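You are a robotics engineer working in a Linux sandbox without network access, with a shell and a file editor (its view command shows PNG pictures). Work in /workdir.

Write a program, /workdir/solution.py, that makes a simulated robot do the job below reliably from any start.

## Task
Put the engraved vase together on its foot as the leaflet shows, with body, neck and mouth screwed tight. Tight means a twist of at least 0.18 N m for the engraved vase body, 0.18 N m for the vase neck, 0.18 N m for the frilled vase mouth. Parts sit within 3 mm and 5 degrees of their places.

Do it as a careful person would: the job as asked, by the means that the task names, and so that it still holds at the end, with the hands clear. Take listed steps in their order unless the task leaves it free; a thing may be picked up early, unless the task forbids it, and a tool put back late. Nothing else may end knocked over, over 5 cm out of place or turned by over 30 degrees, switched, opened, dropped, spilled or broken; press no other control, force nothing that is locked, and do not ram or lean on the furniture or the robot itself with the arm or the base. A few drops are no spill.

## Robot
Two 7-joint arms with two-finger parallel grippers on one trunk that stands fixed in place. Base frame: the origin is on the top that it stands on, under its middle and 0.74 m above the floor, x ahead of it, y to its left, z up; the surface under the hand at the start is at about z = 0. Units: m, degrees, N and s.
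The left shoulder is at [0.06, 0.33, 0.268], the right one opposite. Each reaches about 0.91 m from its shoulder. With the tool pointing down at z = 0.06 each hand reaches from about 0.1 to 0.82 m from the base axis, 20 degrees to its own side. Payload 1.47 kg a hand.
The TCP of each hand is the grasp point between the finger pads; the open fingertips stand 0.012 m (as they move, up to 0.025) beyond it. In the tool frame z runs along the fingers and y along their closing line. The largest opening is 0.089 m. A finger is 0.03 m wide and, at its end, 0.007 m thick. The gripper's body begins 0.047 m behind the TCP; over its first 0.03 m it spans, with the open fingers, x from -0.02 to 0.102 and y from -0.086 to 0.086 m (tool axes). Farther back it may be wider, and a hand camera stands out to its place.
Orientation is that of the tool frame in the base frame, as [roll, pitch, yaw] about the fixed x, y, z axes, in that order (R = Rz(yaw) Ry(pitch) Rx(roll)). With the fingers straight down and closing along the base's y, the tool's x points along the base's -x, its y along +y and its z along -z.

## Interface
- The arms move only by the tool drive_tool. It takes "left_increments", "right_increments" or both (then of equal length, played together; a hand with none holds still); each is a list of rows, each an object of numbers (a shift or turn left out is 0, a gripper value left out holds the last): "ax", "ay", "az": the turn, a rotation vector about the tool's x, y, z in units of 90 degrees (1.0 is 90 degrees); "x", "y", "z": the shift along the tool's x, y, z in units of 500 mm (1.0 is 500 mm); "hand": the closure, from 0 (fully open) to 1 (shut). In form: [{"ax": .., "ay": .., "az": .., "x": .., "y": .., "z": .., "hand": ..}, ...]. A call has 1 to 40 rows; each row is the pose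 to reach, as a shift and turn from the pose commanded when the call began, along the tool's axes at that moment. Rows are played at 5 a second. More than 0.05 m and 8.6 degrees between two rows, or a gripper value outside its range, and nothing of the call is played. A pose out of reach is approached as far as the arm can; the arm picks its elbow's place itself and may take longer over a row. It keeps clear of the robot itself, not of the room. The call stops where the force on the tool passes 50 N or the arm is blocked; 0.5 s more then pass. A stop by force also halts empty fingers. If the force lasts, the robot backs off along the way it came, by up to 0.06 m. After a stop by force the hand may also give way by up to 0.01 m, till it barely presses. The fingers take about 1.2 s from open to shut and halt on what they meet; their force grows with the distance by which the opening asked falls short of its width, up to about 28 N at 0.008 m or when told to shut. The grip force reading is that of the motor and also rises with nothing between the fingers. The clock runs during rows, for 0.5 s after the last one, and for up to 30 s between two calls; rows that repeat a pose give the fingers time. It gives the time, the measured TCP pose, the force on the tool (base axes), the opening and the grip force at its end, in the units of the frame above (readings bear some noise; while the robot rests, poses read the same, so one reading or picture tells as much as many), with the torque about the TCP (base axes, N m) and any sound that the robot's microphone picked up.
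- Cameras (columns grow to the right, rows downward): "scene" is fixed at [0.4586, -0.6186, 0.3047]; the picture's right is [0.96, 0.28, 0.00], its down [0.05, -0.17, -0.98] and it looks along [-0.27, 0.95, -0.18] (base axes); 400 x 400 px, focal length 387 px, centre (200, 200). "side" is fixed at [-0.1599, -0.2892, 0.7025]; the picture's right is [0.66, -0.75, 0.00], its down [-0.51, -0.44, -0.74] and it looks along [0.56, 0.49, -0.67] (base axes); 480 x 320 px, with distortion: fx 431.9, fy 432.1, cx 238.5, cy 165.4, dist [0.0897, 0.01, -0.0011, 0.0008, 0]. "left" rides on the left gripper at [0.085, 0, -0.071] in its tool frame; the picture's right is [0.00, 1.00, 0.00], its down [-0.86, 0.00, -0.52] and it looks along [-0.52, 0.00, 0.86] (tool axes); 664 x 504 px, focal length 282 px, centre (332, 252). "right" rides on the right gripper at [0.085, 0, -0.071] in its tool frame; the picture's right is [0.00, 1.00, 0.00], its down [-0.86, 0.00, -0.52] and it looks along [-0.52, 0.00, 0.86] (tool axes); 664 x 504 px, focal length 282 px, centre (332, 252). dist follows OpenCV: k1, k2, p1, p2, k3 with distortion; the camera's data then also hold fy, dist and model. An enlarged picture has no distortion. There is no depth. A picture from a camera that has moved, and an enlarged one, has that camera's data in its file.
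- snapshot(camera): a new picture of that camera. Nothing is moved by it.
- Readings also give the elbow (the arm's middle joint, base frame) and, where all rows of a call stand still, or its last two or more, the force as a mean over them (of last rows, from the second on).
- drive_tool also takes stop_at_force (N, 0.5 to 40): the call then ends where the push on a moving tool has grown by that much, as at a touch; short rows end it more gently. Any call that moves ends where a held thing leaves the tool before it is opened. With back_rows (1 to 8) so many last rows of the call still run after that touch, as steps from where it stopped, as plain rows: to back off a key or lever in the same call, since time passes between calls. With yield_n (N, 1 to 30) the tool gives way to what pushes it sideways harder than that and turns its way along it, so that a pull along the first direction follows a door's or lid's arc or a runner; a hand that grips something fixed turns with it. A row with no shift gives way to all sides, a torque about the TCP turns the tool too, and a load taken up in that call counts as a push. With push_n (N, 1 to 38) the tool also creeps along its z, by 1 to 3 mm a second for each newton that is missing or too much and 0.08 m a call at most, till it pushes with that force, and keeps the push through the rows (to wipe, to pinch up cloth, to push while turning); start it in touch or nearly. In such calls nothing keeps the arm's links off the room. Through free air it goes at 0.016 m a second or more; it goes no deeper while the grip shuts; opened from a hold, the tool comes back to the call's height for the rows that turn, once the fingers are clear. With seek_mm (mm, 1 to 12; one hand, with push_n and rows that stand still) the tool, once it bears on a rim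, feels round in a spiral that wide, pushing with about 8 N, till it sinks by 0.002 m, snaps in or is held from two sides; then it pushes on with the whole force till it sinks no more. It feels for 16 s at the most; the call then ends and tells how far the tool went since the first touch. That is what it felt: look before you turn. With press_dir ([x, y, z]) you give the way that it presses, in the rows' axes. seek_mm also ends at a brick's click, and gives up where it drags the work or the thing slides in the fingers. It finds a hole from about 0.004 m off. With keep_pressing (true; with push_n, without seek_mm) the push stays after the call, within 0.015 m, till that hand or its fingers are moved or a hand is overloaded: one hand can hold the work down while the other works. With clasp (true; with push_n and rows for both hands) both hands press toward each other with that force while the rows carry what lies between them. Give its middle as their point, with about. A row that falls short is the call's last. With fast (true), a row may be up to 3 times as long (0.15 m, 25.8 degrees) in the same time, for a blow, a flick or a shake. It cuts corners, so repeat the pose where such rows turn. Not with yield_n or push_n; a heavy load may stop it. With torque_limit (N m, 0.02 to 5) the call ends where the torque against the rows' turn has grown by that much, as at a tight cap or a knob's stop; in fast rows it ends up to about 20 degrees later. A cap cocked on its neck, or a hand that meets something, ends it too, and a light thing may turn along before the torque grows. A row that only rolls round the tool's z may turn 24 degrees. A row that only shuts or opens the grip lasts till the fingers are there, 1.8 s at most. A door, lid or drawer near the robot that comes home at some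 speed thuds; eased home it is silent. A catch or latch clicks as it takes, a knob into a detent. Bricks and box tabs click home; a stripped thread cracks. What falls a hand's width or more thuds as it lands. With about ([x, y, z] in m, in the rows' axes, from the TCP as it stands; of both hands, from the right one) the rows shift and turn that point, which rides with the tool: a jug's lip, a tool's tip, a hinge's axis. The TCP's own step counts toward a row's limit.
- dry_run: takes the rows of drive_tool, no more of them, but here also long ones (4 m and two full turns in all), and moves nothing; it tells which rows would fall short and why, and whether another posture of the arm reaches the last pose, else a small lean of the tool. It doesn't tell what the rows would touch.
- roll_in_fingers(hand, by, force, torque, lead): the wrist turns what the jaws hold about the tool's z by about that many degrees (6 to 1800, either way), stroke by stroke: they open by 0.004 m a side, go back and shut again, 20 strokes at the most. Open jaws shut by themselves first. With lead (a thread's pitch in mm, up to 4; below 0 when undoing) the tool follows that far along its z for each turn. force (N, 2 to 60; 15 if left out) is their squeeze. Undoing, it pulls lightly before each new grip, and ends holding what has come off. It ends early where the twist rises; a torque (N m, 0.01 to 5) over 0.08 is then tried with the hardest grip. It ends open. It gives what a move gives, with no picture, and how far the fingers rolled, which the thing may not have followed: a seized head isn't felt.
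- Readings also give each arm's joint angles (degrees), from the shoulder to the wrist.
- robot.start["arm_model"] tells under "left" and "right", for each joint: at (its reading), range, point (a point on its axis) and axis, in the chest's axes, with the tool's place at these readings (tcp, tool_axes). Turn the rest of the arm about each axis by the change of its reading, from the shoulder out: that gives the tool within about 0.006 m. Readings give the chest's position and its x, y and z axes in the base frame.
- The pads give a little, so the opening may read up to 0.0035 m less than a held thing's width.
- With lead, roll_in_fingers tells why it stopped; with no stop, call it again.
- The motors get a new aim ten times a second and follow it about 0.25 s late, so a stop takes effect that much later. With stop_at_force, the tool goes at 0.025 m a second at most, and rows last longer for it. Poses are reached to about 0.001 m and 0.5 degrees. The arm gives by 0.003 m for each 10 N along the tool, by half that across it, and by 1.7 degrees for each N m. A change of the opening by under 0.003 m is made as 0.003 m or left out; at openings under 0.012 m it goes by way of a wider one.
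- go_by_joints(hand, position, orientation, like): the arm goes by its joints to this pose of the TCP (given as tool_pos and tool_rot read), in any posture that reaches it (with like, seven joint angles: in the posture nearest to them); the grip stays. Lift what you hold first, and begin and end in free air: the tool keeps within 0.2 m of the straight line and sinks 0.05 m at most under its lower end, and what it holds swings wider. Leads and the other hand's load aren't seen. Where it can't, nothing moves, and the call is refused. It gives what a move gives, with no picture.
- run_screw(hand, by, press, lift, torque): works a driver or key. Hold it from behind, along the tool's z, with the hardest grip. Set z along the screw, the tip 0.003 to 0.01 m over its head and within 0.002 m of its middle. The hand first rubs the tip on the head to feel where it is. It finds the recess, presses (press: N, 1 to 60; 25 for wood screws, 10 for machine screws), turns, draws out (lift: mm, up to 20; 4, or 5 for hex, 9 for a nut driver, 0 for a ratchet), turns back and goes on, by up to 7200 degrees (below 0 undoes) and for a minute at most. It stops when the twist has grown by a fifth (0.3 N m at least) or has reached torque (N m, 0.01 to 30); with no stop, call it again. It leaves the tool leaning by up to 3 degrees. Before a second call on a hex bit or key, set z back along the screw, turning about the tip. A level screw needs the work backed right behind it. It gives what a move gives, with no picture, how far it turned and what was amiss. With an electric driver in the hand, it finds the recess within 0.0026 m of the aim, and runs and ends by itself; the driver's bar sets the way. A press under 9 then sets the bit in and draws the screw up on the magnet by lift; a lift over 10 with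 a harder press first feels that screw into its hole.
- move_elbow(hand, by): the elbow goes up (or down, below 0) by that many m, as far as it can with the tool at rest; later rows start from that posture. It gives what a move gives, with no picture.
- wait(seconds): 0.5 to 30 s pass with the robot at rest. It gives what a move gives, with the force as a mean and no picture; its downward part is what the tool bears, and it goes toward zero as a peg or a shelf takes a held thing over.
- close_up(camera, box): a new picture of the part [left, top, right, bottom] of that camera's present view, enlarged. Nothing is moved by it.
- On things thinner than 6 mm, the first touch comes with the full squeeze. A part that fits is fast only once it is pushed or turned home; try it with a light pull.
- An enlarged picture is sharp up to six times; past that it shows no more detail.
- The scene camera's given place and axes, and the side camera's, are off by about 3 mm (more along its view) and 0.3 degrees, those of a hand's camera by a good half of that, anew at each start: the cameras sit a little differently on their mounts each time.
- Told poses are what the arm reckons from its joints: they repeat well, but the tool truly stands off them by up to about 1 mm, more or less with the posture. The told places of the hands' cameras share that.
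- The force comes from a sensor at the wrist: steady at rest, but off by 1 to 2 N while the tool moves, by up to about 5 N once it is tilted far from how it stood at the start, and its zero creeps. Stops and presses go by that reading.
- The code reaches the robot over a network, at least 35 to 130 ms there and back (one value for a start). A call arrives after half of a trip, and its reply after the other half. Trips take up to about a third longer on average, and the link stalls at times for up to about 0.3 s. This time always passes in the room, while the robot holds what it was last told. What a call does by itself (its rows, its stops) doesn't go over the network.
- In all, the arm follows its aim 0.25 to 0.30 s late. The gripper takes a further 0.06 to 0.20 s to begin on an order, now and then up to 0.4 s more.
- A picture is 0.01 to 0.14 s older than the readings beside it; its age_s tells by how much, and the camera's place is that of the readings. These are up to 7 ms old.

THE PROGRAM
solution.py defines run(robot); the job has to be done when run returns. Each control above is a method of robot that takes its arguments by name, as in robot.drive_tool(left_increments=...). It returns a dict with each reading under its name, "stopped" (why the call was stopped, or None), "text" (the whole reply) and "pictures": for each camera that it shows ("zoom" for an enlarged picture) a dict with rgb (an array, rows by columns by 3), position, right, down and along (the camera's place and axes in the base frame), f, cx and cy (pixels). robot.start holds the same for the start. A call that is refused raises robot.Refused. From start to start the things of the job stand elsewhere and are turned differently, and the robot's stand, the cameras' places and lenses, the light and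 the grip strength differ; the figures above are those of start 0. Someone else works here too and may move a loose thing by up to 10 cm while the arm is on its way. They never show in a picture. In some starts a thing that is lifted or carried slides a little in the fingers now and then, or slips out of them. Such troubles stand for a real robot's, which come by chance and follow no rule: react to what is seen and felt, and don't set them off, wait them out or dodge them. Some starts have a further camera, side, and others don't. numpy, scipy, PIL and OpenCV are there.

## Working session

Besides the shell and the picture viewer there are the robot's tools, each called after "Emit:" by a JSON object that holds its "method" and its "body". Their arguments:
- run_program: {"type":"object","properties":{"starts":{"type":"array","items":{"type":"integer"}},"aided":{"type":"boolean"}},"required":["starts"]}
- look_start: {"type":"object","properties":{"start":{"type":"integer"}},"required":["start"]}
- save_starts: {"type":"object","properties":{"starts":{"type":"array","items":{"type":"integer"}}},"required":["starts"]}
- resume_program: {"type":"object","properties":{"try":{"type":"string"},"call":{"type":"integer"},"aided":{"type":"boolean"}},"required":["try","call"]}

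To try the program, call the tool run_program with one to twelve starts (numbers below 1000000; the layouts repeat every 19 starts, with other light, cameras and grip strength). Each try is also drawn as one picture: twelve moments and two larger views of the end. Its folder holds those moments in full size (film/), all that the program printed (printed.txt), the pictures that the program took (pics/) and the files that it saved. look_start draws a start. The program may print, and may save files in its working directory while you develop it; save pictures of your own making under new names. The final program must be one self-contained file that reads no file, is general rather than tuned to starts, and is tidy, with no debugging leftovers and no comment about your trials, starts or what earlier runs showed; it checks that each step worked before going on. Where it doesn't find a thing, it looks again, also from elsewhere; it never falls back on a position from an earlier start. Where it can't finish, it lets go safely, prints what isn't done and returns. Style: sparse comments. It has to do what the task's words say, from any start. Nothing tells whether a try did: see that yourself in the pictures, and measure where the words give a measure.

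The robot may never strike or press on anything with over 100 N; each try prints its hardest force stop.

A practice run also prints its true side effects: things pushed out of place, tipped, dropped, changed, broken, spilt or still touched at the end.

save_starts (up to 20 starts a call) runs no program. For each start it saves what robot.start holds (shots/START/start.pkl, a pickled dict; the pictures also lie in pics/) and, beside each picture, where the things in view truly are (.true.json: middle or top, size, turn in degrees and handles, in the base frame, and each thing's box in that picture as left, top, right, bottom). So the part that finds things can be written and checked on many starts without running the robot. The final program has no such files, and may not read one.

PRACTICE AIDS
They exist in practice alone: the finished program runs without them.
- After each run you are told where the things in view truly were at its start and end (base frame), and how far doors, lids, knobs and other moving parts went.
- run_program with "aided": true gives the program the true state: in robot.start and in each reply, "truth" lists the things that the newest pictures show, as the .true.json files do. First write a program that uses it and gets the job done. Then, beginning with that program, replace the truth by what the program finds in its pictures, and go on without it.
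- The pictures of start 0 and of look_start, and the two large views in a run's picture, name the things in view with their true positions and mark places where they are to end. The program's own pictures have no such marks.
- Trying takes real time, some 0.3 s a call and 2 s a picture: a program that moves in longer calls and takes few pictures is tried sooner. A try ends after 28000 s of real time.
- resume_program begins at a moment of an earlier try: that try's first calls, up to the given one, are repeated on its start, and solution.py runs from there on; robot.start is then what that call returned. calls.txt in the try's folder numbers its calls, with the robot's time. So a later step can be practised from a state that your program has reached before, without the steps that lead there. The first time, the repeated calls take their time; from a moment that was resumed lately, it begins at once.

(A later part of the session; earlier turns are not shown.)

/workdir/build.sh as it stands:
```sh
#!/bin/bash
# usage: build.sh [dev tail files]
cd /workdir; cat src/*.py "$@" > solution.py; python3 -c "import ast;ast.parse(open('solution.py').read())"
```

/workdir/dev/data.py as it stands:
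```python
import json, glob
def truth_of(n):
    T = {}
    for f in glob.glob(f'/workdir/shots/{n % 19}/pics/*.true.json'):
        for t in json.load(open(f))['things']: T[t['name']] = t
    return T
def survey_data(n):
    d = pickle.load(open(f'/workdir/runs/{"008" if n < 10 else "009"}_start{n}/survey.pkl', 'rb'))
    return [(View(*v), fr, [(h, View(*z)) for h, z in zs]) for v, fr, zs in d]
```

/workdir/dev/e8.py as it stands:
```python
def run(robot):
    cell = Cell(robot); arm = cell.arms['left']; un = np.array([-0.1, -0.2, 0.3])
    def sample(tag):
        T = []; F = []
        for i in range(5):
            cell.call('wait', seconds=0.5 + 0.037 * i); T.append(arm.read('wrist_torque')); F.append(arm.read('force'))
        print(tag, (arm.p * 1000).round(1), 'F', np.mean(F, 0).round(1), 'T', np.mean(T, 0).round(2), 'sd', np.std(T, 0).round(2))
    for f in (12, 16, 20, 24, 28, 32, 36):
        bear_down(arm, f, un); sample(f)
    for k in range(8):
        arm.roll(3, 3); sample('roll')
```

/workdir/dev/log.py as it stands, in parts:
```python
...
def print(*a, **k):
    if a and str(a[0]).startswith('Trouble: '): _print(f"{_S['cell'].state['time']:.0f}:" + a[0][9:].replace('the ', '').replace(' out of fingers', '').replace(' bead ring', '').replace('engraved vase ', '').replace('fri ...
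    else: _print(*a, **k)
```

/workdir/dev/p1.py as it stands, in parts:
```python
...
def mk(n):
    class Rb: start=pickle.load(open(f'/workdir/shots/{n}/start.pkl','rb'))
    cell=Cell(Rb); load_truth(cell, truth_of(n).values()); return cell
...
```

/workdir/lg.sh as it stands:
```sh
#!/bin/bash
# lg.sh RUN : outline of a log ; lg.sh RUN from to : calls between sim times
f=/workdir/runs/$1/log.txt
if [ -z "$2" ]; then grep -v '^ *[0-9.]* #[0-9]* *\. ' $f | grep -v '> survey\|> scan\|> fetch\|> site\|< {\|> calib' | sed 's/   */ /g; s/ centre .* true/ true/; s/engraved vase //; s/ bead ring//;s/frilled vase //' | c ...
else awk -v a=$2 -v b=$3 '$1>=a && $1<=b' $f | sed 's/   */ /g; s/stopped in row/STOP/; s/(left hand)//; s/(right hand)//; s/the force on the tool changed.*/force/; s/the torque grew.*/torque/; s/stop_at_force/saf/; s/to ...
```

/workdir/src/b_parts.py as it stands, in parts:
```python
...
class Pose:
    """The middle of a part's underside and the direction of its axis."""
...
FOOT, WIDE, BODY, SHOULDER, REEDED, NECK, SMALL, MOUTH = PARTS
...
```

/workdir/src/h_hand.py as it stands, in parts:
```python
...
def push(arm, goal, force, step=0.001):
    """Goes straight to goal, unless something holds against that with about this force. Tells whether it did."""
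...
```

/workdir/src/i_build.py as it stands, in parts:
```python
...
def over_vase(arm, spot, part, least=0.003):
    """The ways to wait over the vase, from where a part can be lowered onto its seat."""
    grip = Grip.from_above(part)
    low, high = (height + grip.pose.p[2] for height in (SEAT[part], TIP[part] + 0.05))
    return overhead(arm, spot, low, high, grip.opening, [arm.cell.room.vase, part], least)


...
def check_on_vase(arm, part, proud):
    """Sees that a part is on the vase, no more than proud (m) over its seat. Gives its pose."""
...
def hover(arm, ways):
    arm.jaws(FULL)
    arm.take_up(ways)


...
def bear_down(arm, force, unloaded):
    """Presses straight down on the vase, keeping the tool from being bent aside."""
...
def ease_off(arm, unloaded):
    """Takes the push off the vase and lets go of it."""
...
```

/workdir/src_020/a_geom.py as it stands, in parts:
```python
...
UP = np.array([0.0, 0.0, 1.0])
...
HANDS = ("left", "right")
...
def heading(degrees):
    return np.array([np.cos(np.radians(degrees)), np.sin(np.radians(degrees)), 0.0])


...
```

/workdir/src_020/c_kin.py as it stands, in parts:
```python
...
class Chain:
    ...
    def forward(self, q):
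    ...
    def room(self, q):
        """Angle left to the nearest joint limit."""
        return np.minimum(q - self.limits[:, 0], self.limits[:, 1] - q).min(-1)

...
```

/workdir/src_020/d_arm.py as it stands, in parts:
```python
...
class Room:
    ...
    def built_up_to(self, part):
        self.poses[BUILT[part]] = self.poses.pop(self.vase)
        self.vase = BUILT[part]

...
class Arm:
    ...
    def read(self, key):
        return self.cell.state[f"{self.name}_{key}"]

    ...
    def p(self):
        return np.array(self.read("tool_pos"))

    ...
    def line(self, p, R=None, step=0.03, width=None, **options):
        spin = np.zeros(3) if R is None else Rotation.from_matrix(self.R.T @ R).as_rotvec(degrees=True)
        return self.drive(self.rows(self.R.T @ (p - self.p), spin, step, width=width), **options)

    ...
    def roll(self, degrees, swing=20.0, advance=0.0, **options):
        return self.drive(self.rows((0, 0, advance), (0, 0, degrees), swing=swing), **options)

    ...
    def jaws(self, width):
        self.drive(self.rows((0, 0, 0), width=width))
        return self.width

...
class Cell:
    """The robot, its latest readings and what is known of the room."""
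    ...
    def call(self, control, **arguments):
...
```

```bash
cd /workdir && sed -i 's/^def run(robot):/def run(robot):\n    for h in HANDS: robot.start.setdefault("pictures", {})[h] = robot.snapshot(camera=h)["pictures"][h]/' dev/e8.py && ./build.sh dev/util.py dev/e8.py
```

```text
(no output)
```

Emit:
{"method": "resume_program", "body": {"try": "021_start7", "call": 174}}

```text
start 7: the program ran to its end; ended at 385 s after 98 calls; force stops 0; side effects: sv body is still touched; picture: runs/024_start7/film.png
truly, at the start (base frame, m): vase foot middle [0.302, 0.338, 0.019], turned 20.0 degrees; wide bead ring middle [0.212, 0.031, 0.006], turned -175.0 degrees; vase shoulder middle [0.373, 0.013, 0.013], turned -116.0 degrees; reeded bead ring middle [0.424, 0.413, 0.005], turned -61.0 degrees; small bead ring middle [0.367, 0.181, 0.006], turned -104.0 degrees; engraved vase body middle [0.13, 0.478, 0.025], turned -29.0 degrees; vase neck middle [0.26, -0.054, 0.013], turned 47.0 degrees; frilled vase mouth middle [0.443, 0.322, 0.02], turned -104.0 degrees; leaflet middle [0.632, 0.257, 0.133], turned -88.0 degrees; polished show vase middle [0.705, 0.76, 0.201], turned -90.0 degrees
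truly, at the end (base frame, m): vase foot middle [0.311, 0.338, 0.019], turned -28.0 degrees; wide bead ring middle [0.311, 0.338, 0.022], turned -166.0 degrees; vase shoulder middle [0.373, 0.013, 0.013], turned -116.0 degrees; reeded bead ring middle [0.424, 0.413, 0.005], turned -61.0 degrees; small bead ring middle [0.367, 0.181, 0.006], turned -104.0 degrees; engraved vase body middle [0.311, 0.338, 0.105], turned 56.0 degrees; vase neck middle [0.26, -0.054, 0.013], turned 47.0 degrees; frilled vase mouth middle [0.443, 0.322, 0.02], turned -104.0 degrees; leaflet middle [0.632, 0.257, 0.133], turned -88.0 degrees
12 [308.3 338.1 137.3] F [-2.9 -0.3 12.2] T [-0.03 -0.   -0.  ] sd [0.02 0.02 0.01]
16 [308.4 338.1 137.1] F [-4.2 -0.6 14.5] T [-0.04 -0.   -0.02] sd [0.01 0.01 0.  ]
20 [308.5 338.  136.7] F [-4.2  0.8 18.5] T [-0.04  0.13 -0.01] sd [0.08 0.2  0.02]
24 [309.  338.  136.5] F [-4.3 -0.6 24.9] T [-0.07  0.08 -0.04] sd [0.07 0.19 0.01]
28 [309.  338.  136.5] F [-0.2  0.9 25.7] T [ 0.37  0.36 -0.02] sd [0.17 0.16 0.02]
32 [309.7 337.9 136.6] F [-5.  -0.7 31.7] T [-0.15 -0.15 -0.02] sd [0.17 0.16 0.03]
36 [310.  337.7 136.6] F [-3.2  0.6 35.6] T [-0.48 -0.17  0.01] sd [0.09 0.14 0.04]
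roll [310.1 338.  136.5] F [-1.3  3.4 35. ] T [-0.46  0.05 -0.03] sd [0.11 0.09 0.03]
roll [310.5 338.2 136.5] F [-2.8  1.8 36.5] T [-0.14  0.02 -0.01] sd [0.13 0.34 0.03]
roll [310.  337.9 136.6] F [ 1.   1.4 33.5] T [-0.12  0.08  0.  ] sd [0.17 0.24 0.05]
roll [310.7 337.9 136.5] F [-1.   1.5 35. ] T [-0.19 -0.15 -0.02] sd [0.03 0.23 0.08]
roll [310.7 337.6 136.5] F [ 1.   1.2 33.7] T [-0.2   0.19 -0.02] sd [0.24 0.36 0.11]
roll [311.6 337.8 136.5] F [-0.1  0.4 34.3] T [-0.15 -0.06 -0.01] sd [0.11 0.33 0.07]
roll [311.2 337.8 136.6] F [ 1.8 -0.7 32.9] T [-0.13 -0.02  0.01] sd [0.16 0.41 0.07]
roll [311.1 337.4 136.6] F [ 1.5  0.5 33.5] T [-0.08  0.05  0.03] sd [0.13 0.44 0.08]
```

```bash
cd /workdir && cat > dev/tw2.py <<'E'
import sys,re,glob
for run in sys.argv[1:]:
    L=open(f'/workdir/runs/{run}/log.txt').read().split('\n')
    on=False
    for i,l in enumerate(L):
        if '> screw_home' in l: on='body' in l; head=l.split('> screw_home')[1][:6]+l.split('(')[1][:16]
        if on and '> draw_tight' in l:
            out=[]
            for k in L[i-5:i]+['|']+L[i+1:i+9]:
                m=re.search(r'az=([\d.-]+) .*F=\[([^\]]*)\] T=\[([^\]]*)\]',k)
                if k=='|': out.append('|')
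                if m:
                    F=eval(m.group(2)); T=eval(m.group(3))
                    out.append(f"{F[2]:.0f}({T[0]*100:.0f},{T[1]*100:.0f},{T[2]*100:.0f})")
            print(run,head,' '.join(out)); on=False
E
python3 dev/tw2.py $(cd runs; ls -d 020_* 021_*)
```

```text
020_start0  right[ 406.6 -168.    14(7,11,-4) 18(24,16,-2) 20(26,19,2) 22(45,7,0) 26(42,14,1) | 27(44,16,2) 27(48,15,3) 26(47,10,2) 26(43,9,3) 27(46,14,4) 27(46,10,2) 27(47,13,4) 27(46,10,3)
020_start2  right[251.2 -38.1  29 17(22,-29,-1) 23(12,-20,3) 24(31,-28,3) 25(16,-40,-2) 27(39,-33,1) | 27(41,-33,2) 26(47,-56,11) 26(51,-36,16) 26(51,-31,19) 25(47,-31,24) 24(43,-34,27) 23(67,-31,29) 24(43,-23,30)
020_start4  left [407.4 160.4  29 18(-20,-27,-1) 22(-2,-52,-1) 24(-11,-68,0) 25(-16,-62,0) 26(4,-79,-3) | 26(0,-83,2) 26(-3,-81,1) 27(-5,-82,3) 27(-15,-59,7) 27(-1,-86,16) 28(-4,-70,23) 28(-7,-67,18) 26(-14,-58,31)
021_start1  left [386.8 119.3  30 24(15,-32,-5) 26(22,-33,2) 30(22,-18,12) 30(32,-35,2) 34(36,-50,4) | 33(41,-62,17) 34(36,-39,32) 27(27,-49,17) 21(4,-74,-5) 15(-3,-87,-18) 11(-10,-87,-10) 6(-9,-61,-9) 7(6,-17,-8)
021_start10  left [229.5  30.5  30 23(12,14,-3) 27(18,21,-1) 31(0,36,-1) 32(2,46,2) 33(4,49,3) | 32(12,49,20) 32(12,48,29) 32(12,48,36) 26(2,40,19) 20(0,8,1) 14(-25,1,1) 11(-31,-4,2) 5(-39,-12,5)
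021_start13  right[ 138.6 -119.    28(56,-11,-6) 30(76,-12,-1) 32(67,-12,2) 31(69,-14,2) 36(87,-9,3) | 35(89,-9,25) 34(94,-4,27) 35(91,-11,30) 34(92,-15,33) 27(97,-23,18) 21(102,-20,4) 16(84,-22,-11) 12(73,-11,3)
021_start3  left [409.7 104.   30 30(-26,-32,1) 33(-34,-55,2) 34(-31,-50,0) 34(-24,-51,-1) 36(-31,-48,0) | 36(-27,-46,3) 36(-30,-44,4) 36(-26,-49,3) 35(-22,-42,3) 36(-30,-46,2) 35(-23,-45,9) 34(-29,-29,28) 34(-38,-26,41)
021_start5  right[229.9 126.8  29 25(37,18,2) 26(48,1,-2) 29(42,5,1) 32(41,-15,3) 34(62,-4,0) | 33(68,-6,3) 33(60,-3,9) 34(62,-10,25) 32(64,-11,24) 33(63,-7,37) 27(70,-11,22) 22(79,-18,16) 17(91,-23,-9)
021_start6  left [344.1 176.2  29 23(-4,-47,3) 26(0,-42,2) 30(1,-58,3) 32(2,-71,-3) 35(-3,-76,-4) | 35(4,-77,6) 36(-4,-73,13) 35(0,-75,19) 36(4,-63,29) 35(0,-79,28) 35(0,-85,34) 27(-23,-79,16) 21(-25,-82,15)
021_start7  left [303.8 337.7  30 31(9,-42,3) 32(43,-46,-5) 31(-11,-101,-3) 33(20,-102,1) 34(60,-10,4) | 33(-18,-71,3) 34(40,-64,-12) 33(72,-40,12) 38(61,-72,19) 34(29,-76,4) 31(22,-31,11) 30(66,-34,-4) 40(26,-96,25)
021_start7  left [308.3 339.1  26 18(2,-28,3) 23(30,2,5) 23(32,33,4) 29(24,-16,17) 34(32,-29,-8) | 32(14,58,-6) 29(38,13,-2) 34(5,-31,0) 30(54,7,-5) 34(36,-32,17) 30(-17,-12,-1) 31(3,36,5) 28(36,3,-15)
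021_start7  left [308.  340.1  26 24(26,-17,-2) 26(39,-17,-4) 31(45,-38,16) 31(20,-90,18) 34(78,-31,25) | 34(6,-68,23) 34(44,-86,19) 28(35,-34,3) 32(29,-95,19) 33(-11,-101,28) 33(29,-75,16) 31(12,-19,8) 31(72,-6,1)
021_start8  right[446.6 -81.1  30 28(21,-32,2) 32(29,-42,-3) 33(31,-47,1) 31(34,-48,-1) 34(52,-41,1) | 33(52,-51,3) 33(54,-51,3) 33(57,-47,3) 34(46,-52,3) 33(46,-49,3) 33(57,-50,4) 32(25,-56,10) 32(46,-49,27)
021_start9  left [476.5 238.1  29 25(-17,27,0) 28(-19,37,4) 32(-25,44,1) 32(-20,51,-4) 34(-6,62,4) | 33(-28,60,-2) 34(-29,47,-2) 34(-46,35,0) 34(-35,41,-2) 34(-39,39,16) 34(-36,34,22) 34(-32,40,37) 27(-14,32,35)
```

```bash
cd /workdir && cat > dev/e8.py <<'E'
def run(robot):
    for h in HANDS: robot.start.setdefault("pictures", {})[h] = robot.snapshot(camera=h)["pictures"][h]
    cell = Cell(robot); arm = cell.arms['left']; un = np.array([-0.1, -0.2, 0.3])
    cell.room.poses[FOOT] = Pose([0.308, 0.338, 0]); cell.room.built_up_to(BODY); cell.room.leaflet = (np.array([0.535, 0.257, 0]), heading(2), 0.22)
    def sample(tag):
        T = []; F = []
        for i in range(6):
            cell.call('wait', seconds=0.5 + 0.037 * i); T.append(arm.read('wrist_torque')); F.append(arm.read('force'))
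        print(tag, (arm.p * 1000).round(1), 'F', np.mean(F, 0).round(1), 'T', np.mean(T, 0).round(2), 'sd', np.std(T, 0).round(2))
    def trial(tag, squeeze=0.012):
        arm.jaws(0.0574 - squeeze)
        for f in (25, 35):
            bear_down(arm, f, un); sample((tag, f))
        arm.way_out = (0.075, 0); ease_off(arm, un); arm.line(arm.p - 0.004 * UP)
    p0 = arm.p; R0 = arm.R
    trial('same')
    for dx in (0.004, -0.004):
        arm.line(p0 + dx * R0[:, 0], R0); trial(dx)
    arm.line(p0, R0); trial('light', 0.003)
    arm.line(p0, R0); arm.roll(90); trial('roll90')
    arm.line(p0 + 0.06 * UP); print(arm.read('joint angles'))
    cell.call('move_elbow', hand='left', by=-0.08); print(arm.read('joint angles'))
    arm.line(p0); trial('elbow')
    arm.line(p0 + 0.08 * UP)
    arm = cell.arms['right']; hover(arm, over_vase(arm, np.array([0.308, 0.338, 0]), BODY)); un = np.array(arm.read('force'))
    pose = check_on_vase(arm, BODY, 0.01); print(pose.p)
    arm.line(np.r_[pose.p[:2], arm.p[2]]); push(arm, np.r_[pose.p[:2], 0.1385], 4, 0.004); trial('right')
E
./build.sh dev/util.py dev/e8.py
```

```text
(no output)
```

Emit:
{"method": "resume_program", "body": {"try": "021_start7", "call": 174}}

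```text
start 7: the program crashed; ended at 484 s after 200 calls; force stops 0; side effects: none; picture: runs/025_start7/film.png
truly, at the start (base frame, m): vase foot middle [0.302, 0.338, 0.019], turned 20.0 degrees; wide bead ring middle [0.212, 0.031, 0.006], turned -175.0 degrees; vase shoulder middle [0.373, 0.013, 0.013], turned -116.0 degrees; reeded bead ring middle [0.424, 0.413, 0.005], turned -61.0 degrees; small bead ring middle [0.367, 0.181, 0.006], turned -104.0 degrees; engraved vase body middle [0.13, 0.478, 0.025], turned -29.0 degrees; vase neck middle [0.26, -0.054, 0.013], turned 47.0 degrees; frilled vase mouth middle [0.443, 0.322, 0.02], turned -104.0 degrees; leaflet middle [0.632, 0.257, 0.133], turned -88.0 degrees; polished show vase middle [0.705, 0.76, 0.201], turned -90.0 degrees
truly, at the end (base frame, m): vase foot middle [0.306, 0.338, 0.019], turned -20.0 degrees; wide bead ring middle [0.306, 0.338, 0.022], turned -158.0 degrees; vase shoulder middle [0.373, 0.013, 0.013], turned -116.0 degrees; reeded bead ring middle [0.424, 0.413, 0.005], turned -61.0 degrees; small bead ring middle [0.367, 0.181, 0.006], turned -104.0 degrees; engraved vase body middle [0.306, 0.338, 0.105], turned 74.0 degrees; vase neck middle [0.26, -0.054, 0.013], turned 47.0 degrees; frilled vase mouth middle [0.443, 0.322, 0.02], turned -104.0 degrees; leaflet middle [0.632, 0.257, 0.133], turned -88.0 degrees
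('same', 25) [308.5 337.7 136.6] F [-1.2 -0.6 22.4] T [ 0.4  -0.24 -0.01] sd [0.12 0.14 0.03]
('same', 35) [309.1 337.8 136.6] F [-3.9 -0.9 36.5] T [ 0.   -0.25  0.04] sd [0.25 0.12 0.01]
(0.004, 25) [306.5 340.  136.8] F [ 1.8 -5.7 23.6] T [ 0.11 -0.31 -0.05] sd [0.01 0.01 0.  ]
(0.004, 35) [307.2 339.6 136.5] F [-2.7 -5.  35.2] T [ 0.38  0.04 -0.  ] sd [0.05 0.14 0.03]
(-0.004, 25) [311.6 335.5 137.7] F [-4.7  1.4 23.2] T [-0.26  0.04 -0.03] sd [0.03 0.09 0.  ]
(-0.004, 35) [311.8 335.9 137.4] F [-5.   1.4 34.4] T [-0.38 -0.17 -0.03] sd [0.01 0.02 0.01]
('light', 25) [309.3 337.8 136.9] F [ 1.6 -3.1 23.6] T [0.18 0.37 0.04] sd [0.02 0.01 0.01]
('light', 35) [310.4 337.3 136.5] F [ 1.8 -3.6 32.2] T [-0.03  0.35  0.01] sd [0.27 0.28 0.03]
('roll90', 25) [307.8 338.6 136.8] F [-2.6  1.4 25.4] T [ 0.12 -0.52  0.03] sd [0.01 0.   0.  ]
('roll90', 35) [307.5 338.6 136.6] F [-4.9 -0.4 33.9] T [ 0.05 -0.44  0.01] sd [0.01 0.01 0.  ]
[-11.8, -44.8, 8.7, 158.6, 6.8, 67.1, 39.0]
[-45.3, -55.9, 36.8, 156.9, 30.3, 75.9, 16.3]
('elbow', 25) [308.6 338.1 136.8] F [-3.3  0.9 24.1] T [-0.13 -0.29 -0.  ] sd [0.01 0.02 0.01]
('elbow', 35) [308.2 338.5 136.7] F [-4.5  1.  34.8] T [-0.34 -0.39 -0.02] sd [0.01 0.01 0.  ]
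Traceback (most recent call last):
  File "solution.py", line 1769, in run
    arm = cell.arms['right']; hover(arm, over_vase(arm, np.array([0.308, 0.338, 0]), BODY)); un = np.array(arm.read('force'))
                              ~~~~~^^^^^^^^^^^^^^^^^^^^^^^^^^^^^^^^^^^^^^^^^^^^^^^^^^^^^^^^
  File "solution.py", line 1503, in hover
    arm.take_up(ways)
    ~~~~~~~~~~~^^^^^^
  File "solution.py", line 508, in take_up
    raise trouble
<run_path>.NoWay: out of the right arm's reach
```

```bash
cd /workdir && W=200 ./lg.sh 021_start12 262 302 | cut -c1-160; cat dev/p1.py; cat lib.py
```

```text
 267.3 #173 . l go_by -> [306.3 681.3 268.3] [-179.9,-15.0,54.9] j7=-0 F=[-0.3,-0.2,0.1] T=[0.04,-0.04,0.0] w=79.2 g=0.0 
 269.0 #174 . r go_by -> [ 448.9 -403.6 355.5] [-179.1,-10.9,-27.0] j7=18 F=[0.1,0.7,0.4] T=[-0.08,0.02,-0.03] w=69.4 g=0.1 
 270.7 #175 . r go_by -> [ 339.5 -149.5 439.8] [179.8,-8.2,0.0] j7=36 F=[0.1,0.4,0.6] T=[-0.05,0.03,-0.02] w=69.4 g=0.1 
 270.7 #176 > scan right 
 270.7 #178 < {} [ 0.52 -0.072 0. ]
 275.9 #179 . r go_by -> [ 448.7 -402.6 354.6] [-179.2,-10.8,-26.7] j7=18 F=[0.0,0.7,0.2] T=[-0.09,0.01,-0.03] w=69.4 g=0.1 
 278.4 #180 . r go_by -> [ 307.4 -681.5 269. ] [-179.9,-15.1,-55.0] j7=0 F=[-0.1,0.6,0.3] T=[-0.07,-0.01,-0.03] w=69.4 g=0.0 
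 280.0 #181 . l go_by -> [443.8 418.4 307.2] [177.1,-1.6,28.1] j7=-13 F=[-0.1,-0.2,0.0] T=[0.01,0.0,0.01] w=79.2 g=0.0 
 282.4 #182 . l go_by -> [360.1 160.4 360. ] [179.9,12.0,0.2] j7=-26 F=[0.0,-0.2,0.2] T=[0.01,0.0,-0.01] w=79.2 g=0.1 
 282.4 #183 > scan left 
 282.4 #185 < {} [ 0.52 -0.072 0. ]
 286.2 #186 . l go_by -> [300.1 520.2 360.1] [-179.8,10.0,60.1] j7=-20 F=[-0.2,-0.2,0.3] T=[0.02,-0.03,-0.01] w=79.2 g=0.0 
 286.2 #187 > scan left 
 286.2 #190 < {'engraved v': [122.4,-9.4]} [ 0.52 -0.072 0. ]
 286.2 #190 > put_on engraved vase body
 286.2 #190 > fetch engraved vase body 
 286.2 #190 > shift engraved vase body 
 286.2 #190 > pick right engraved vase body 
 292.1 #191 . r n1 d=[0. 0. 0.] az=0.0 w=69 -> [ 306. -682.2 268.5] [-179.9,-15.1,-55.0] j7=0 F=[-0.1,0.5,0.5] T=[-0.05,0.0,-0.03] w=69.4 g=0.1 
 293.9 #192 . l go_by -> [307. 681.5 267.5] [180.0,-14.6,55.1] j7=-1 F=[0.1,0.4,0.0] T=[-0.05,-0.01,0.0] w=79.2 g=0.0 
 295.5 #193 . r go_by -> [ 431.9 -447.9 159.6] [-173.7,-6.9,6.4] j7=-38 F=[0.2,0.5,0.7] T=[-0.07,0.02,-0.02] w=69.4 g=0.1 
 297.9 #194 . r go_by -> [ 372.9 -215.6 72.4] [-163.8,-10.2,63.2] j7=-75 F=[0.3,0.0,1.0] T=[-0.04,0.01,0.0] w=69.4 g=0.0 
 300.1 #195 . r go_by -> [292.3 91.1 205.8] [-176.7,-19.2,130.7] j7=-89 F=[0.5,0.1,0.7] T=[-0.03,0.03,0.01] w=69.4 g=0.0 
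 301.6 #196 . r go_by -> [193.3 41.5 132.2] [-165.9,-26.8,143.8] j7=-108 F=[3.1,-0.1,6.9] T=[-0.11,-0.02,0.01] w=78.9 g=0.0 stopped : the force on the tool pass
 301.6 #196 !! pick Trouble('the right arm stopped on its way: stopped : the force on the tool passed its limit at 108 N (the readings are from after the stop);
 301.6 #196 > recover engraved vase body the right arm stopped on its way: stopped : the 
 301.6 #196 > survey 
import sys,time; sys.path.insert(0,'/workdir')
from lib import *
def mk(n):
    class Rb: start=pickle.load(open(f'/workdir/shots/{n}/start.pkl','rb'))
    cell=Cell(Rb); load_truth(cell, truth_of(n).values()); return cell
if __name__=='__main__':
  for n in range(int(sys.argv[1]),19,2):
    t0=time.time(); cell=mk(n); room=cell.room; spot=room.poses[FOOT].p
    g=good_site(cell,spot)
    out=f'{n} foot {spot[:2]} site {bool(g)} '
    if g: out+=f'{g[0].name} {g[1][0][0]:.2f} hold {g[2][0][0]:.2f} {g[2][0][1]} q={np.degrees(g[2][0][2]).round()}'
    else:
        sp=free_spots(cell,FOOT,spot,[[a] for a in cell.arms.values()])
        out+=str([(s[:2],round(c,1),bool(good_site(cell,s))) for s,c in sp[:3]])
    out+=' cal '+str([[p.name[:4] for p in (REEDED,WIDE,SMALL,FOOT,SHOULDER) if overhead(a,room.poses[p].p,p.height+.05,p.height+.15)] for a in cell.arms.values()])
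    print(out, round(time.time()-t0,1), flush=True)
import glob
for _f in sorted(glob.glob('/workdir/src/*.py'))+['/workdir/dev/util.py','/workdir/dev/data.py']:
    exec(compile(open(_f).read(),_f,'exec'))
```

```bash
cd /workdir && for r in runs/020_* runs/021_*; do echo $(basename $r) $(grep -h '!! ' $r/log.txt | sed "s/^ *\([0-9]*\).*!! \([a-z_]*\) [A-Za-z]*('\(.*\)/\1:\2:\3/; s/the //g; s/engraved vase //; s/ bead ring//; s/frilled vase //; s/ out of fingers//" | cut -c1-44 | awk -F: '{k=$2$3; if(k!=p) printf "%s | ", $0; else printf "+"; p=k}' | cut -c1-420); done
```

```text
020_start0 124:put_on:wide slipped') | 159:pick:wide slipped') | 197:put_on:wide slipped') | 302:pick:body slipped') | +441:lower_on_stud:vase is not where it was') | 449:put_down:something is in way where body |
020_start2 77:look_at:reeded is not where it was') |
020_start4 81:pick:fingers missed wide') |
021_start1 70:calibrate:right arm stopped on its way: s | ++185:pick:wide slipped') | 204:pick:fingers missed wide') |
021_start10 87:calibrate:right arm stopped on its way: s |
021_start11 80:look_at:wide is not where it was') | 172:pick:fingers met something on their way | +++++++++++++
021_start12 83:look_at:reeded is not where it was') | 250:put_on:drive_tool was refused: row 1 ste | 301:pick:right arm stopped on its way: stopp | +419:look_at:body is not where it was') | 457:pick:fingers met something on their way | +++++++++
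021_start13 94:look_at:reeded is not where it was') | 257:put_on:drive_tool was refused: row 1 ste | 855:lower_on_stud:small does not go onto stu |
021_start14 151:pick:right arm stopped on its way: stopp | 188:pick:fingers met something on their way | ++++++++++++
021_start3 68:calibrate:right arm stopped on its way: s | ++++++243:pick:fingers missed wide') | 308:pick:right arm stopped on its way: stopp | +++
021_start5 96:look_at:reeded is not where it was') |
021_start6
021_start7 418:tighten:body took a twist of only 0.20 N | 511:tighten:body took a twist of only 0.19 N | 1001:lower_on_stud:vase is not where it was' | +++++
021_start8
021_start9 103:lower_on_stud:vase is not where it was') | 183:pick:right arm stopped on its way: stopp | 795:lower_on_stud:vase is not where it was') | +1009:lower_on_stud:vase is not where it was' | +++++
```

```bash
cd /workdir && W=190 ./lg.sh 021_start13 775 858 | grep -v "az=-\?1[0-9][0-9]\|look_in" | cut -c1-190 | head -40
```

```text
 775.4 #510 . r n1 d=[0. 0. 0.] az=3.0 -> [ 138.9 -110.6 204.1] [179.7,-0.5,78.5] j7=8 F=[-1.3,0.0,12.2] T=[0.03,-0.01,0.29] w=28.8 g=23.4 
 776.2 #511 . r n1 d=[-0. -0.2 -3. ] az=0.0 -> [ 138.4 -111.1 204.2] [179.6,-0.5,78.3] j7=8 F=[1.0,2.4,6.2] T=[0.09,-0.08,0.2] w=28.5 g=23.0 
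 777.1 #512 . r n1 d=[ 1.1 0.6 -1.8] az=-0.2 -> [ 138.9 -110.9 204.2] [-179.9,-0.4,78.5] j7=8 F=[-1.1,1.2,3.6] T=[0.01,-0.07,0.09] w=28.5 g=22.9 
 778.5 #513 . r n1 d=[0. 0. 0.] az=0.0 w=49 -> [ 138.3 -112.1 202.2] [179.8,0.1,78.0] j7=9 F=[-0.3,0.0,-0.2] T=[0.02,-0.05,0.0] w=48.7 g=0.0 
 779.4 #514 . r n1 d=[-0. 0. -4.] az=0.0 -> [ 138.2 -112. 205.2] [179.8,0.0,78.0] j7=8 F=[-0.4,0.2,-0.3] T=[0.0,-0.05,0.0] w=48.7 g=0.0 
 779.4 #514 < screw_home 0.3
 780.3 #515 . r n1 d=[0. 0. 0.] az=0.0 w=49 -> [ 138.2 -112. 205.1] [179.8,0.1,78.0] j7=8 F=[-0.3,0.1,-0.2] T=[0.0,-0.05,0.0] w=48.7 g=0.2 
 781.5 #516 . r n3 d=[ -0. -0. -65.2] az=0.0 -> [ 138.4 -112.4 271.2] [179.8,0.0,78.0] j7=8 F=[-0.4,0.0,-0.3] T=[0.02,-0.06,0.0] w=48.7 g=0.0 
 783.2 #517 . l n1 d=[0. 0. 0.] az=0.0 w=89 -> [ 148.9 -108.1 98.2] [177.5,-88.4,-162.6] j7=147 F=[1.5,0.1,-1.9] T=[-0.06,0.21,-0.12] w=88.7 g=0.2 
 784.6 #518 . l n4 d=[ 0. 0. -90.] az=0.0 -> [236.3 -84.4 101.4] [178.5,-88.3,-163.5] j7=144 F=[1.5,-0.1,-1.6] T=[-0.06,0.18,-0.15] w=88.7 g=0.1 
 785.7 #519 . r n2 d=[0. 0. 0.] az=-28.1 -> [ 138.8 -112.3 270.7] [179.9,0.0,106.3] j7=-14 F=[-0.5,0.1,-0.2] T=[0.01,-0.07,0.0] w=48.7 g=0.2 
 787.7 #522 [49] look_down vase neck ([ 139.9 -111.5 172.2] [ 0.002 -0.004 1. ]) [0.57,0.57,0.58] centre [ 140. -111.6 196.7] true ([0.139,-0.111,0.195],-175.0,0) 
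 787.7 #522 > put_on small bead ring
 787.7 #522 > fetch small bead ring 
 787.7 #522 > pick left small bead ring 
 790.0 #523 . l n1 d=[0. 0. 0.] az=0.0 w=55 -> [235.5 -84.4 101.1] [177.8,-88.4,-162.9] j7=144 F=[1.3,0.0,-1.6] T=[-0.06,0.18,-0.13] w=54.9 g=0.0 
 792.7 #524 . r go_by -> [ 358.1 -265.5 319.3] [169.8,-2.1,82.5] j7=-52 F=[-0.6,0.1,-0.2] T=[0.0,-0.08,0.0] w=48.7 g=0.0 
 795.4 #525 . r go_by -> [ 305.8 -682.5 267.6] [-179.8,-15.1,-55.2] j7=0 F=[-0.5,-0.1,-0.4] T=[0.03,-0.07,0.02] w=48.7 g=0.0 
 796.9 #526 . l go_by -> [216.5 -17.1 104. ] [102.8,-55.0,-91.6] j7=117 F=[1.5,0.1,-1.5] T=[-0.03,0.19,-0.09] w=54.9 g=0.2 
 799.0 #527 . l go_by -> [ 235.6 -191.1 229.5] [170.2,-16.5,-108.0] j7=52 F=[1.1,0.3,-1.1] T=[-0.08,0.19,-0.03] w=54.9 g=0.1 
 801.2 #528 . l go_by -> [335.6 -90.1 96.9] [179.9,0.0,-100.3] j7=43 F=[1.0,0.3,-0.9] T=[-0.04,0.16,0.0] w=54.9 g=0.0 
 801.2 #529 [50] look_at small bead ring ([335.1 -89.8 0.3] [-0.001 0. 1. ]) [0.74] centre [335.1 -89.8 5.8] true ([0.335,-0.091,0.006],-66.0,0) 
 803.0 #530 . l n1 d=[-0.2 0.5 20.2] az=-0.3 w=55 -> [335.3 -89. 76.9] [179.9,0.0,-99.8] j7=42 F=[0.9,0.4,-0.7] T=[-0.06,0.14,0.0] w=54.9 g=0.1 
 806.3 #531 . l n13 d=[ 0.8 -0. 50.2] az=0.0 {'saf': 5} -> [335.5 -90.1 26.6] [179.9,0.0,-99.8] j7=42 F=[1.1,0.0,-0.6] T=[0.0,0.16,0.01] w=54.9 g=0.1 
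 807.7 #532 . l n1 d=[0. 0. 0.] az=0.0 w=21 -> [335.6 -90.1 26.7] [179.9,0.0,-99.8] j7=42 F=[1.2,-0.1,-0.7] T=[0.0,0.16,0.0] w=32.5 g=26.0 
 808.6 #533 . l n1 d=[ 0. 0. -20.] az=0.0 -> [335. -89.5 46.6] [179.8,0.0,-99.8] j7=42 F=[1.2,0.1,-1.5] T=[-0.02,0.18,0.0] w=32.5 g=26.0 
 809.8 #534 . l n2 d=[ -0. -0. -40.] az=0.0 -> [335.3 -89.7 86.6] [179.9,0.0,-99.8] j7=42 F=[1.0,0.0,-1.7] T=[0.0,0.16,0.0] w=32.5 g=25.7 
 812.1 #536 . l go_by -> [433.4 49.3 175.3] [167.9,22.7,-133.5] j7=75 F=[0.6,0.0,-1.3] T=[0.03,0.1,0.02] w=32.5 g=26.4 
 814.0 #537 . l go_by -> [ 139.7 -111.5 298.8] [179.9,0.1,160.3] j7=120 F=[0.7,0.2,-1.3] T=[-0.03,0.1,0.0] w=32.5 g=26.6 
 814.0 #537 > lower_on_stud left
 817.9 #541 [52] look_down vase ([ 139.5 -110.3 -0.9] [-0.003 -0.001 1. ]) [0.67,0.67,0.67] centre [ 139.2 -110.4 110. ] true ([0.139,-0.111,0.019],-63.0,0) 
 823.2 #543 . l n2 d=[ 0.2 1.2 36.6] az=-0.0 -> [ 140.1 -111.8 297.3] [-179.8,0.0,-135.8] j7=57 F=[0.9,0.2,-1.5] T=[-0.03,0.15,0.0] w=32.5 g=25.7 ['left hand out of reach,approached as far a
 824.1 #544 . l n2 d=[ 0.1 1.3 45.2] az=-0.0 -> [ 140.1 -111.8 297.5] [-179.8,0.0,-135.8] j7=57 F=[1.0,0.2,-1.4] T=[-0.05,0.16,0.0] w=32.5 g=25.6 ['left hand out of reach,approached as far a
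 825.1 #545 . l n40 d=[ 0.1 1.4 76.4] az=0.0 {'saf': 4} -> [ 140.1 -111.8 297.4] [-179.8,0.0,-135.8] j7=57 F=[1.1,0.2,-1.5] T=[-0.03,0.17,0.0] w=32.5 g=26.0 ['left hand out of reach,approach
 826.0 #546 . l n1 d=[-0. -0. -1.3] az=0.0 -> [ 140.1 -111.6 298.3] [-179.8,0.0,-135.8] j7=57 F=[1.0,0.0,-1.3] T=[-0.01,0.16,0.0] w=32.5 g=25.9 
 826.9 #547 . l n4 d=[0. 0. 0.] az=-76.6 -> [ 140.1 -111.6 298.3] [-179.8,0.0,-135.8] j7=57 F=[1.1,0.0,-1.4] T=[-0.01,0.18,0.0] w=32.5 g=26.0 ['left hand out of reach,approached as far as th
 827.9 #550 [54] look_down vase ([ 139.5 -110.3 -1. ] [-0.003 -0.001 1. ]) [0.67,0.67,0.67] centre [ 139.1 -110.4 109.9] true ([0.139,-0.111,0.019],-63.0,0) 
 833.3 #552 . l n2 d=[ 0.3 1.1 36.2] az=0.0 -> [ 140. -111.8 297. ] [-179.8,0.0,-135.8] j7=57 F=[1.1,0.0,-1.4] T=[0.0,0.17,0.0] w=32.5 g=26.3 ['left hand out of reach,approached as far as th
 834.2 #553 . l n2 d=[ 0.1 1.2 44.9] az=0.0 -> [ 140. -111.8 297.1] [-179.8,0.0,-135.8] j7=57 F=[1.2,0.0,-1.3] T=[0.0,0.2,-0.01] w=32.5 g=25.9 ['left hand out of reach,approached as far as t
 835.3 #554 . l n40 d=[ 0.1 1.3 76. ] az=0.0 {'saf': 4} -> [ 140. -111.8 297.1] [-179.8,0.0,-135.8] j7=57 F=[1.3,-0.1,-1.3] T=[0.01,0.2,0.0] w=32.5 g=25.7 ['left hand out of reach,approached
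```

```bash
cd /workdir && grep -h "#537 \|#538 \|#539 \|#540 \|#543 " runs/021_start13/log.txt | cut -c1-420; grep -c "out of reach" runs/02[01]_*/log.txt | grep -v ':0'; python3 - <<'E'
import sys; sys.path.insert(0,'/workdir'); sys.path.insert(0,'/workdir/dev')
from p1 import *
cell=mk(13); print(np.degrees(cell.arms['left'].chain.limits).T)
spot=np.array([0.139,-0.111,0]); del cell.room.poses[FOOT]
for a in cell.arms.values():
    for c,i,q in over_vase(a,spot,SMALL)[:4]:
        print(a.name, round(c,2), i, np.degrees(q).round(), a.chain.forward(q)[2][0][3].round(3))
E
```

```text
  814.0 #537    . l go_by   -> [ 139.7 -111.5  298.8] [179.9, 0.1, 160.3] j7=120 F=[0.7, 0.2, -1.3] T=[-0.03, 0.1, 0.0] w=32.5 g=26.6  
  814.0 #537    > lower_on_stud left
  816.2 #538        . l drive n7 d=[0. 0. 0.] az=-140.0  -> [ 140.1 -111.9  298.3] [-179.8, 0.0, -135.8] j7=57 F=[0.9, 0.2, -1.2] T=[-0.04, 0.14, 0.0] w=32.5 g=25.7  ['left hand out of reach, approached as far as the arm can: row 4 (row 4: the arm would meet the other arm; short by 0.0 m and 16.0 degrees)']
  817.9 #540        . l drive n10 d=[0. 0. 0.] az=-186.6  -> [ 140.1 -111.7  298.7] [-179.8, 0.0, -135.8] j7=57 F=[1.1, 0.1, -1.3] T=[-0.02, 0.17, 0.0] w=32.5 g=25.3  ['left hand out of reach, approached as far as the arm can: row 1 (row 1: the arm would meet the other arm; short by 0.0 m and 19.0 degrees)']
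  823.2 #543      . l drive n2 d=[ 0.2  1.2 36.6] az=-0.0  -> [ 140.1 -111.8  297.3] [-179.8, 0.0, -135.8] j7=57 F=[0.9, 0.2, -1.5] T=[-0.03, 0.15, 0.0] w=32.5 g=25.7  ['left hand out of reach, approached as far as the arm can: row 1 (row 1: the arm would meet the other arm; short by 0.017 m and 0.0 degrees)']
runs/020_start0/log.txt:1
runs/021_start13/log.txt:22
[[-175. -116. -175.   -3. -175.  -95. -175.]
 [ 175.  118.  175.  181.  175.  178.  175.]]
left 0.85 2 [  80.   -6.   -0.  112.   -0.   74. -120.] [0.064 0.309 0.565]
left 0.85 1 [ 80.  -6.   0. 112.   0.  74. 120.] [0.064 0.309 0.565]
left 0.91 1 [ 52.  -7.  27. 112.   3.  74. 117.] [0.049 0.306 0.565]
left 0.91 2 [ 108.   -7.  -27.  112.   -3.   74. -117.] [0.079 0.311 0.565]
right 0.12 2 [ 53. -51.  11. 145.   9.  86. 109.] [-0.067 -0.48   0.492]
right 0.12 1 [  88.  -51.  -11.  145.   -9.   86. -109.] [ 0.062 -0.527  0.491]
right 0.12 2 [ 69. -50.   1. 145.   1.  85. 119.] [-0.01  -0.508  0.497]
right 0.12 2 [ 50. -52.  13. 145.  10.  87. 107.] [-0.077 -0.474  0.49 ]
```

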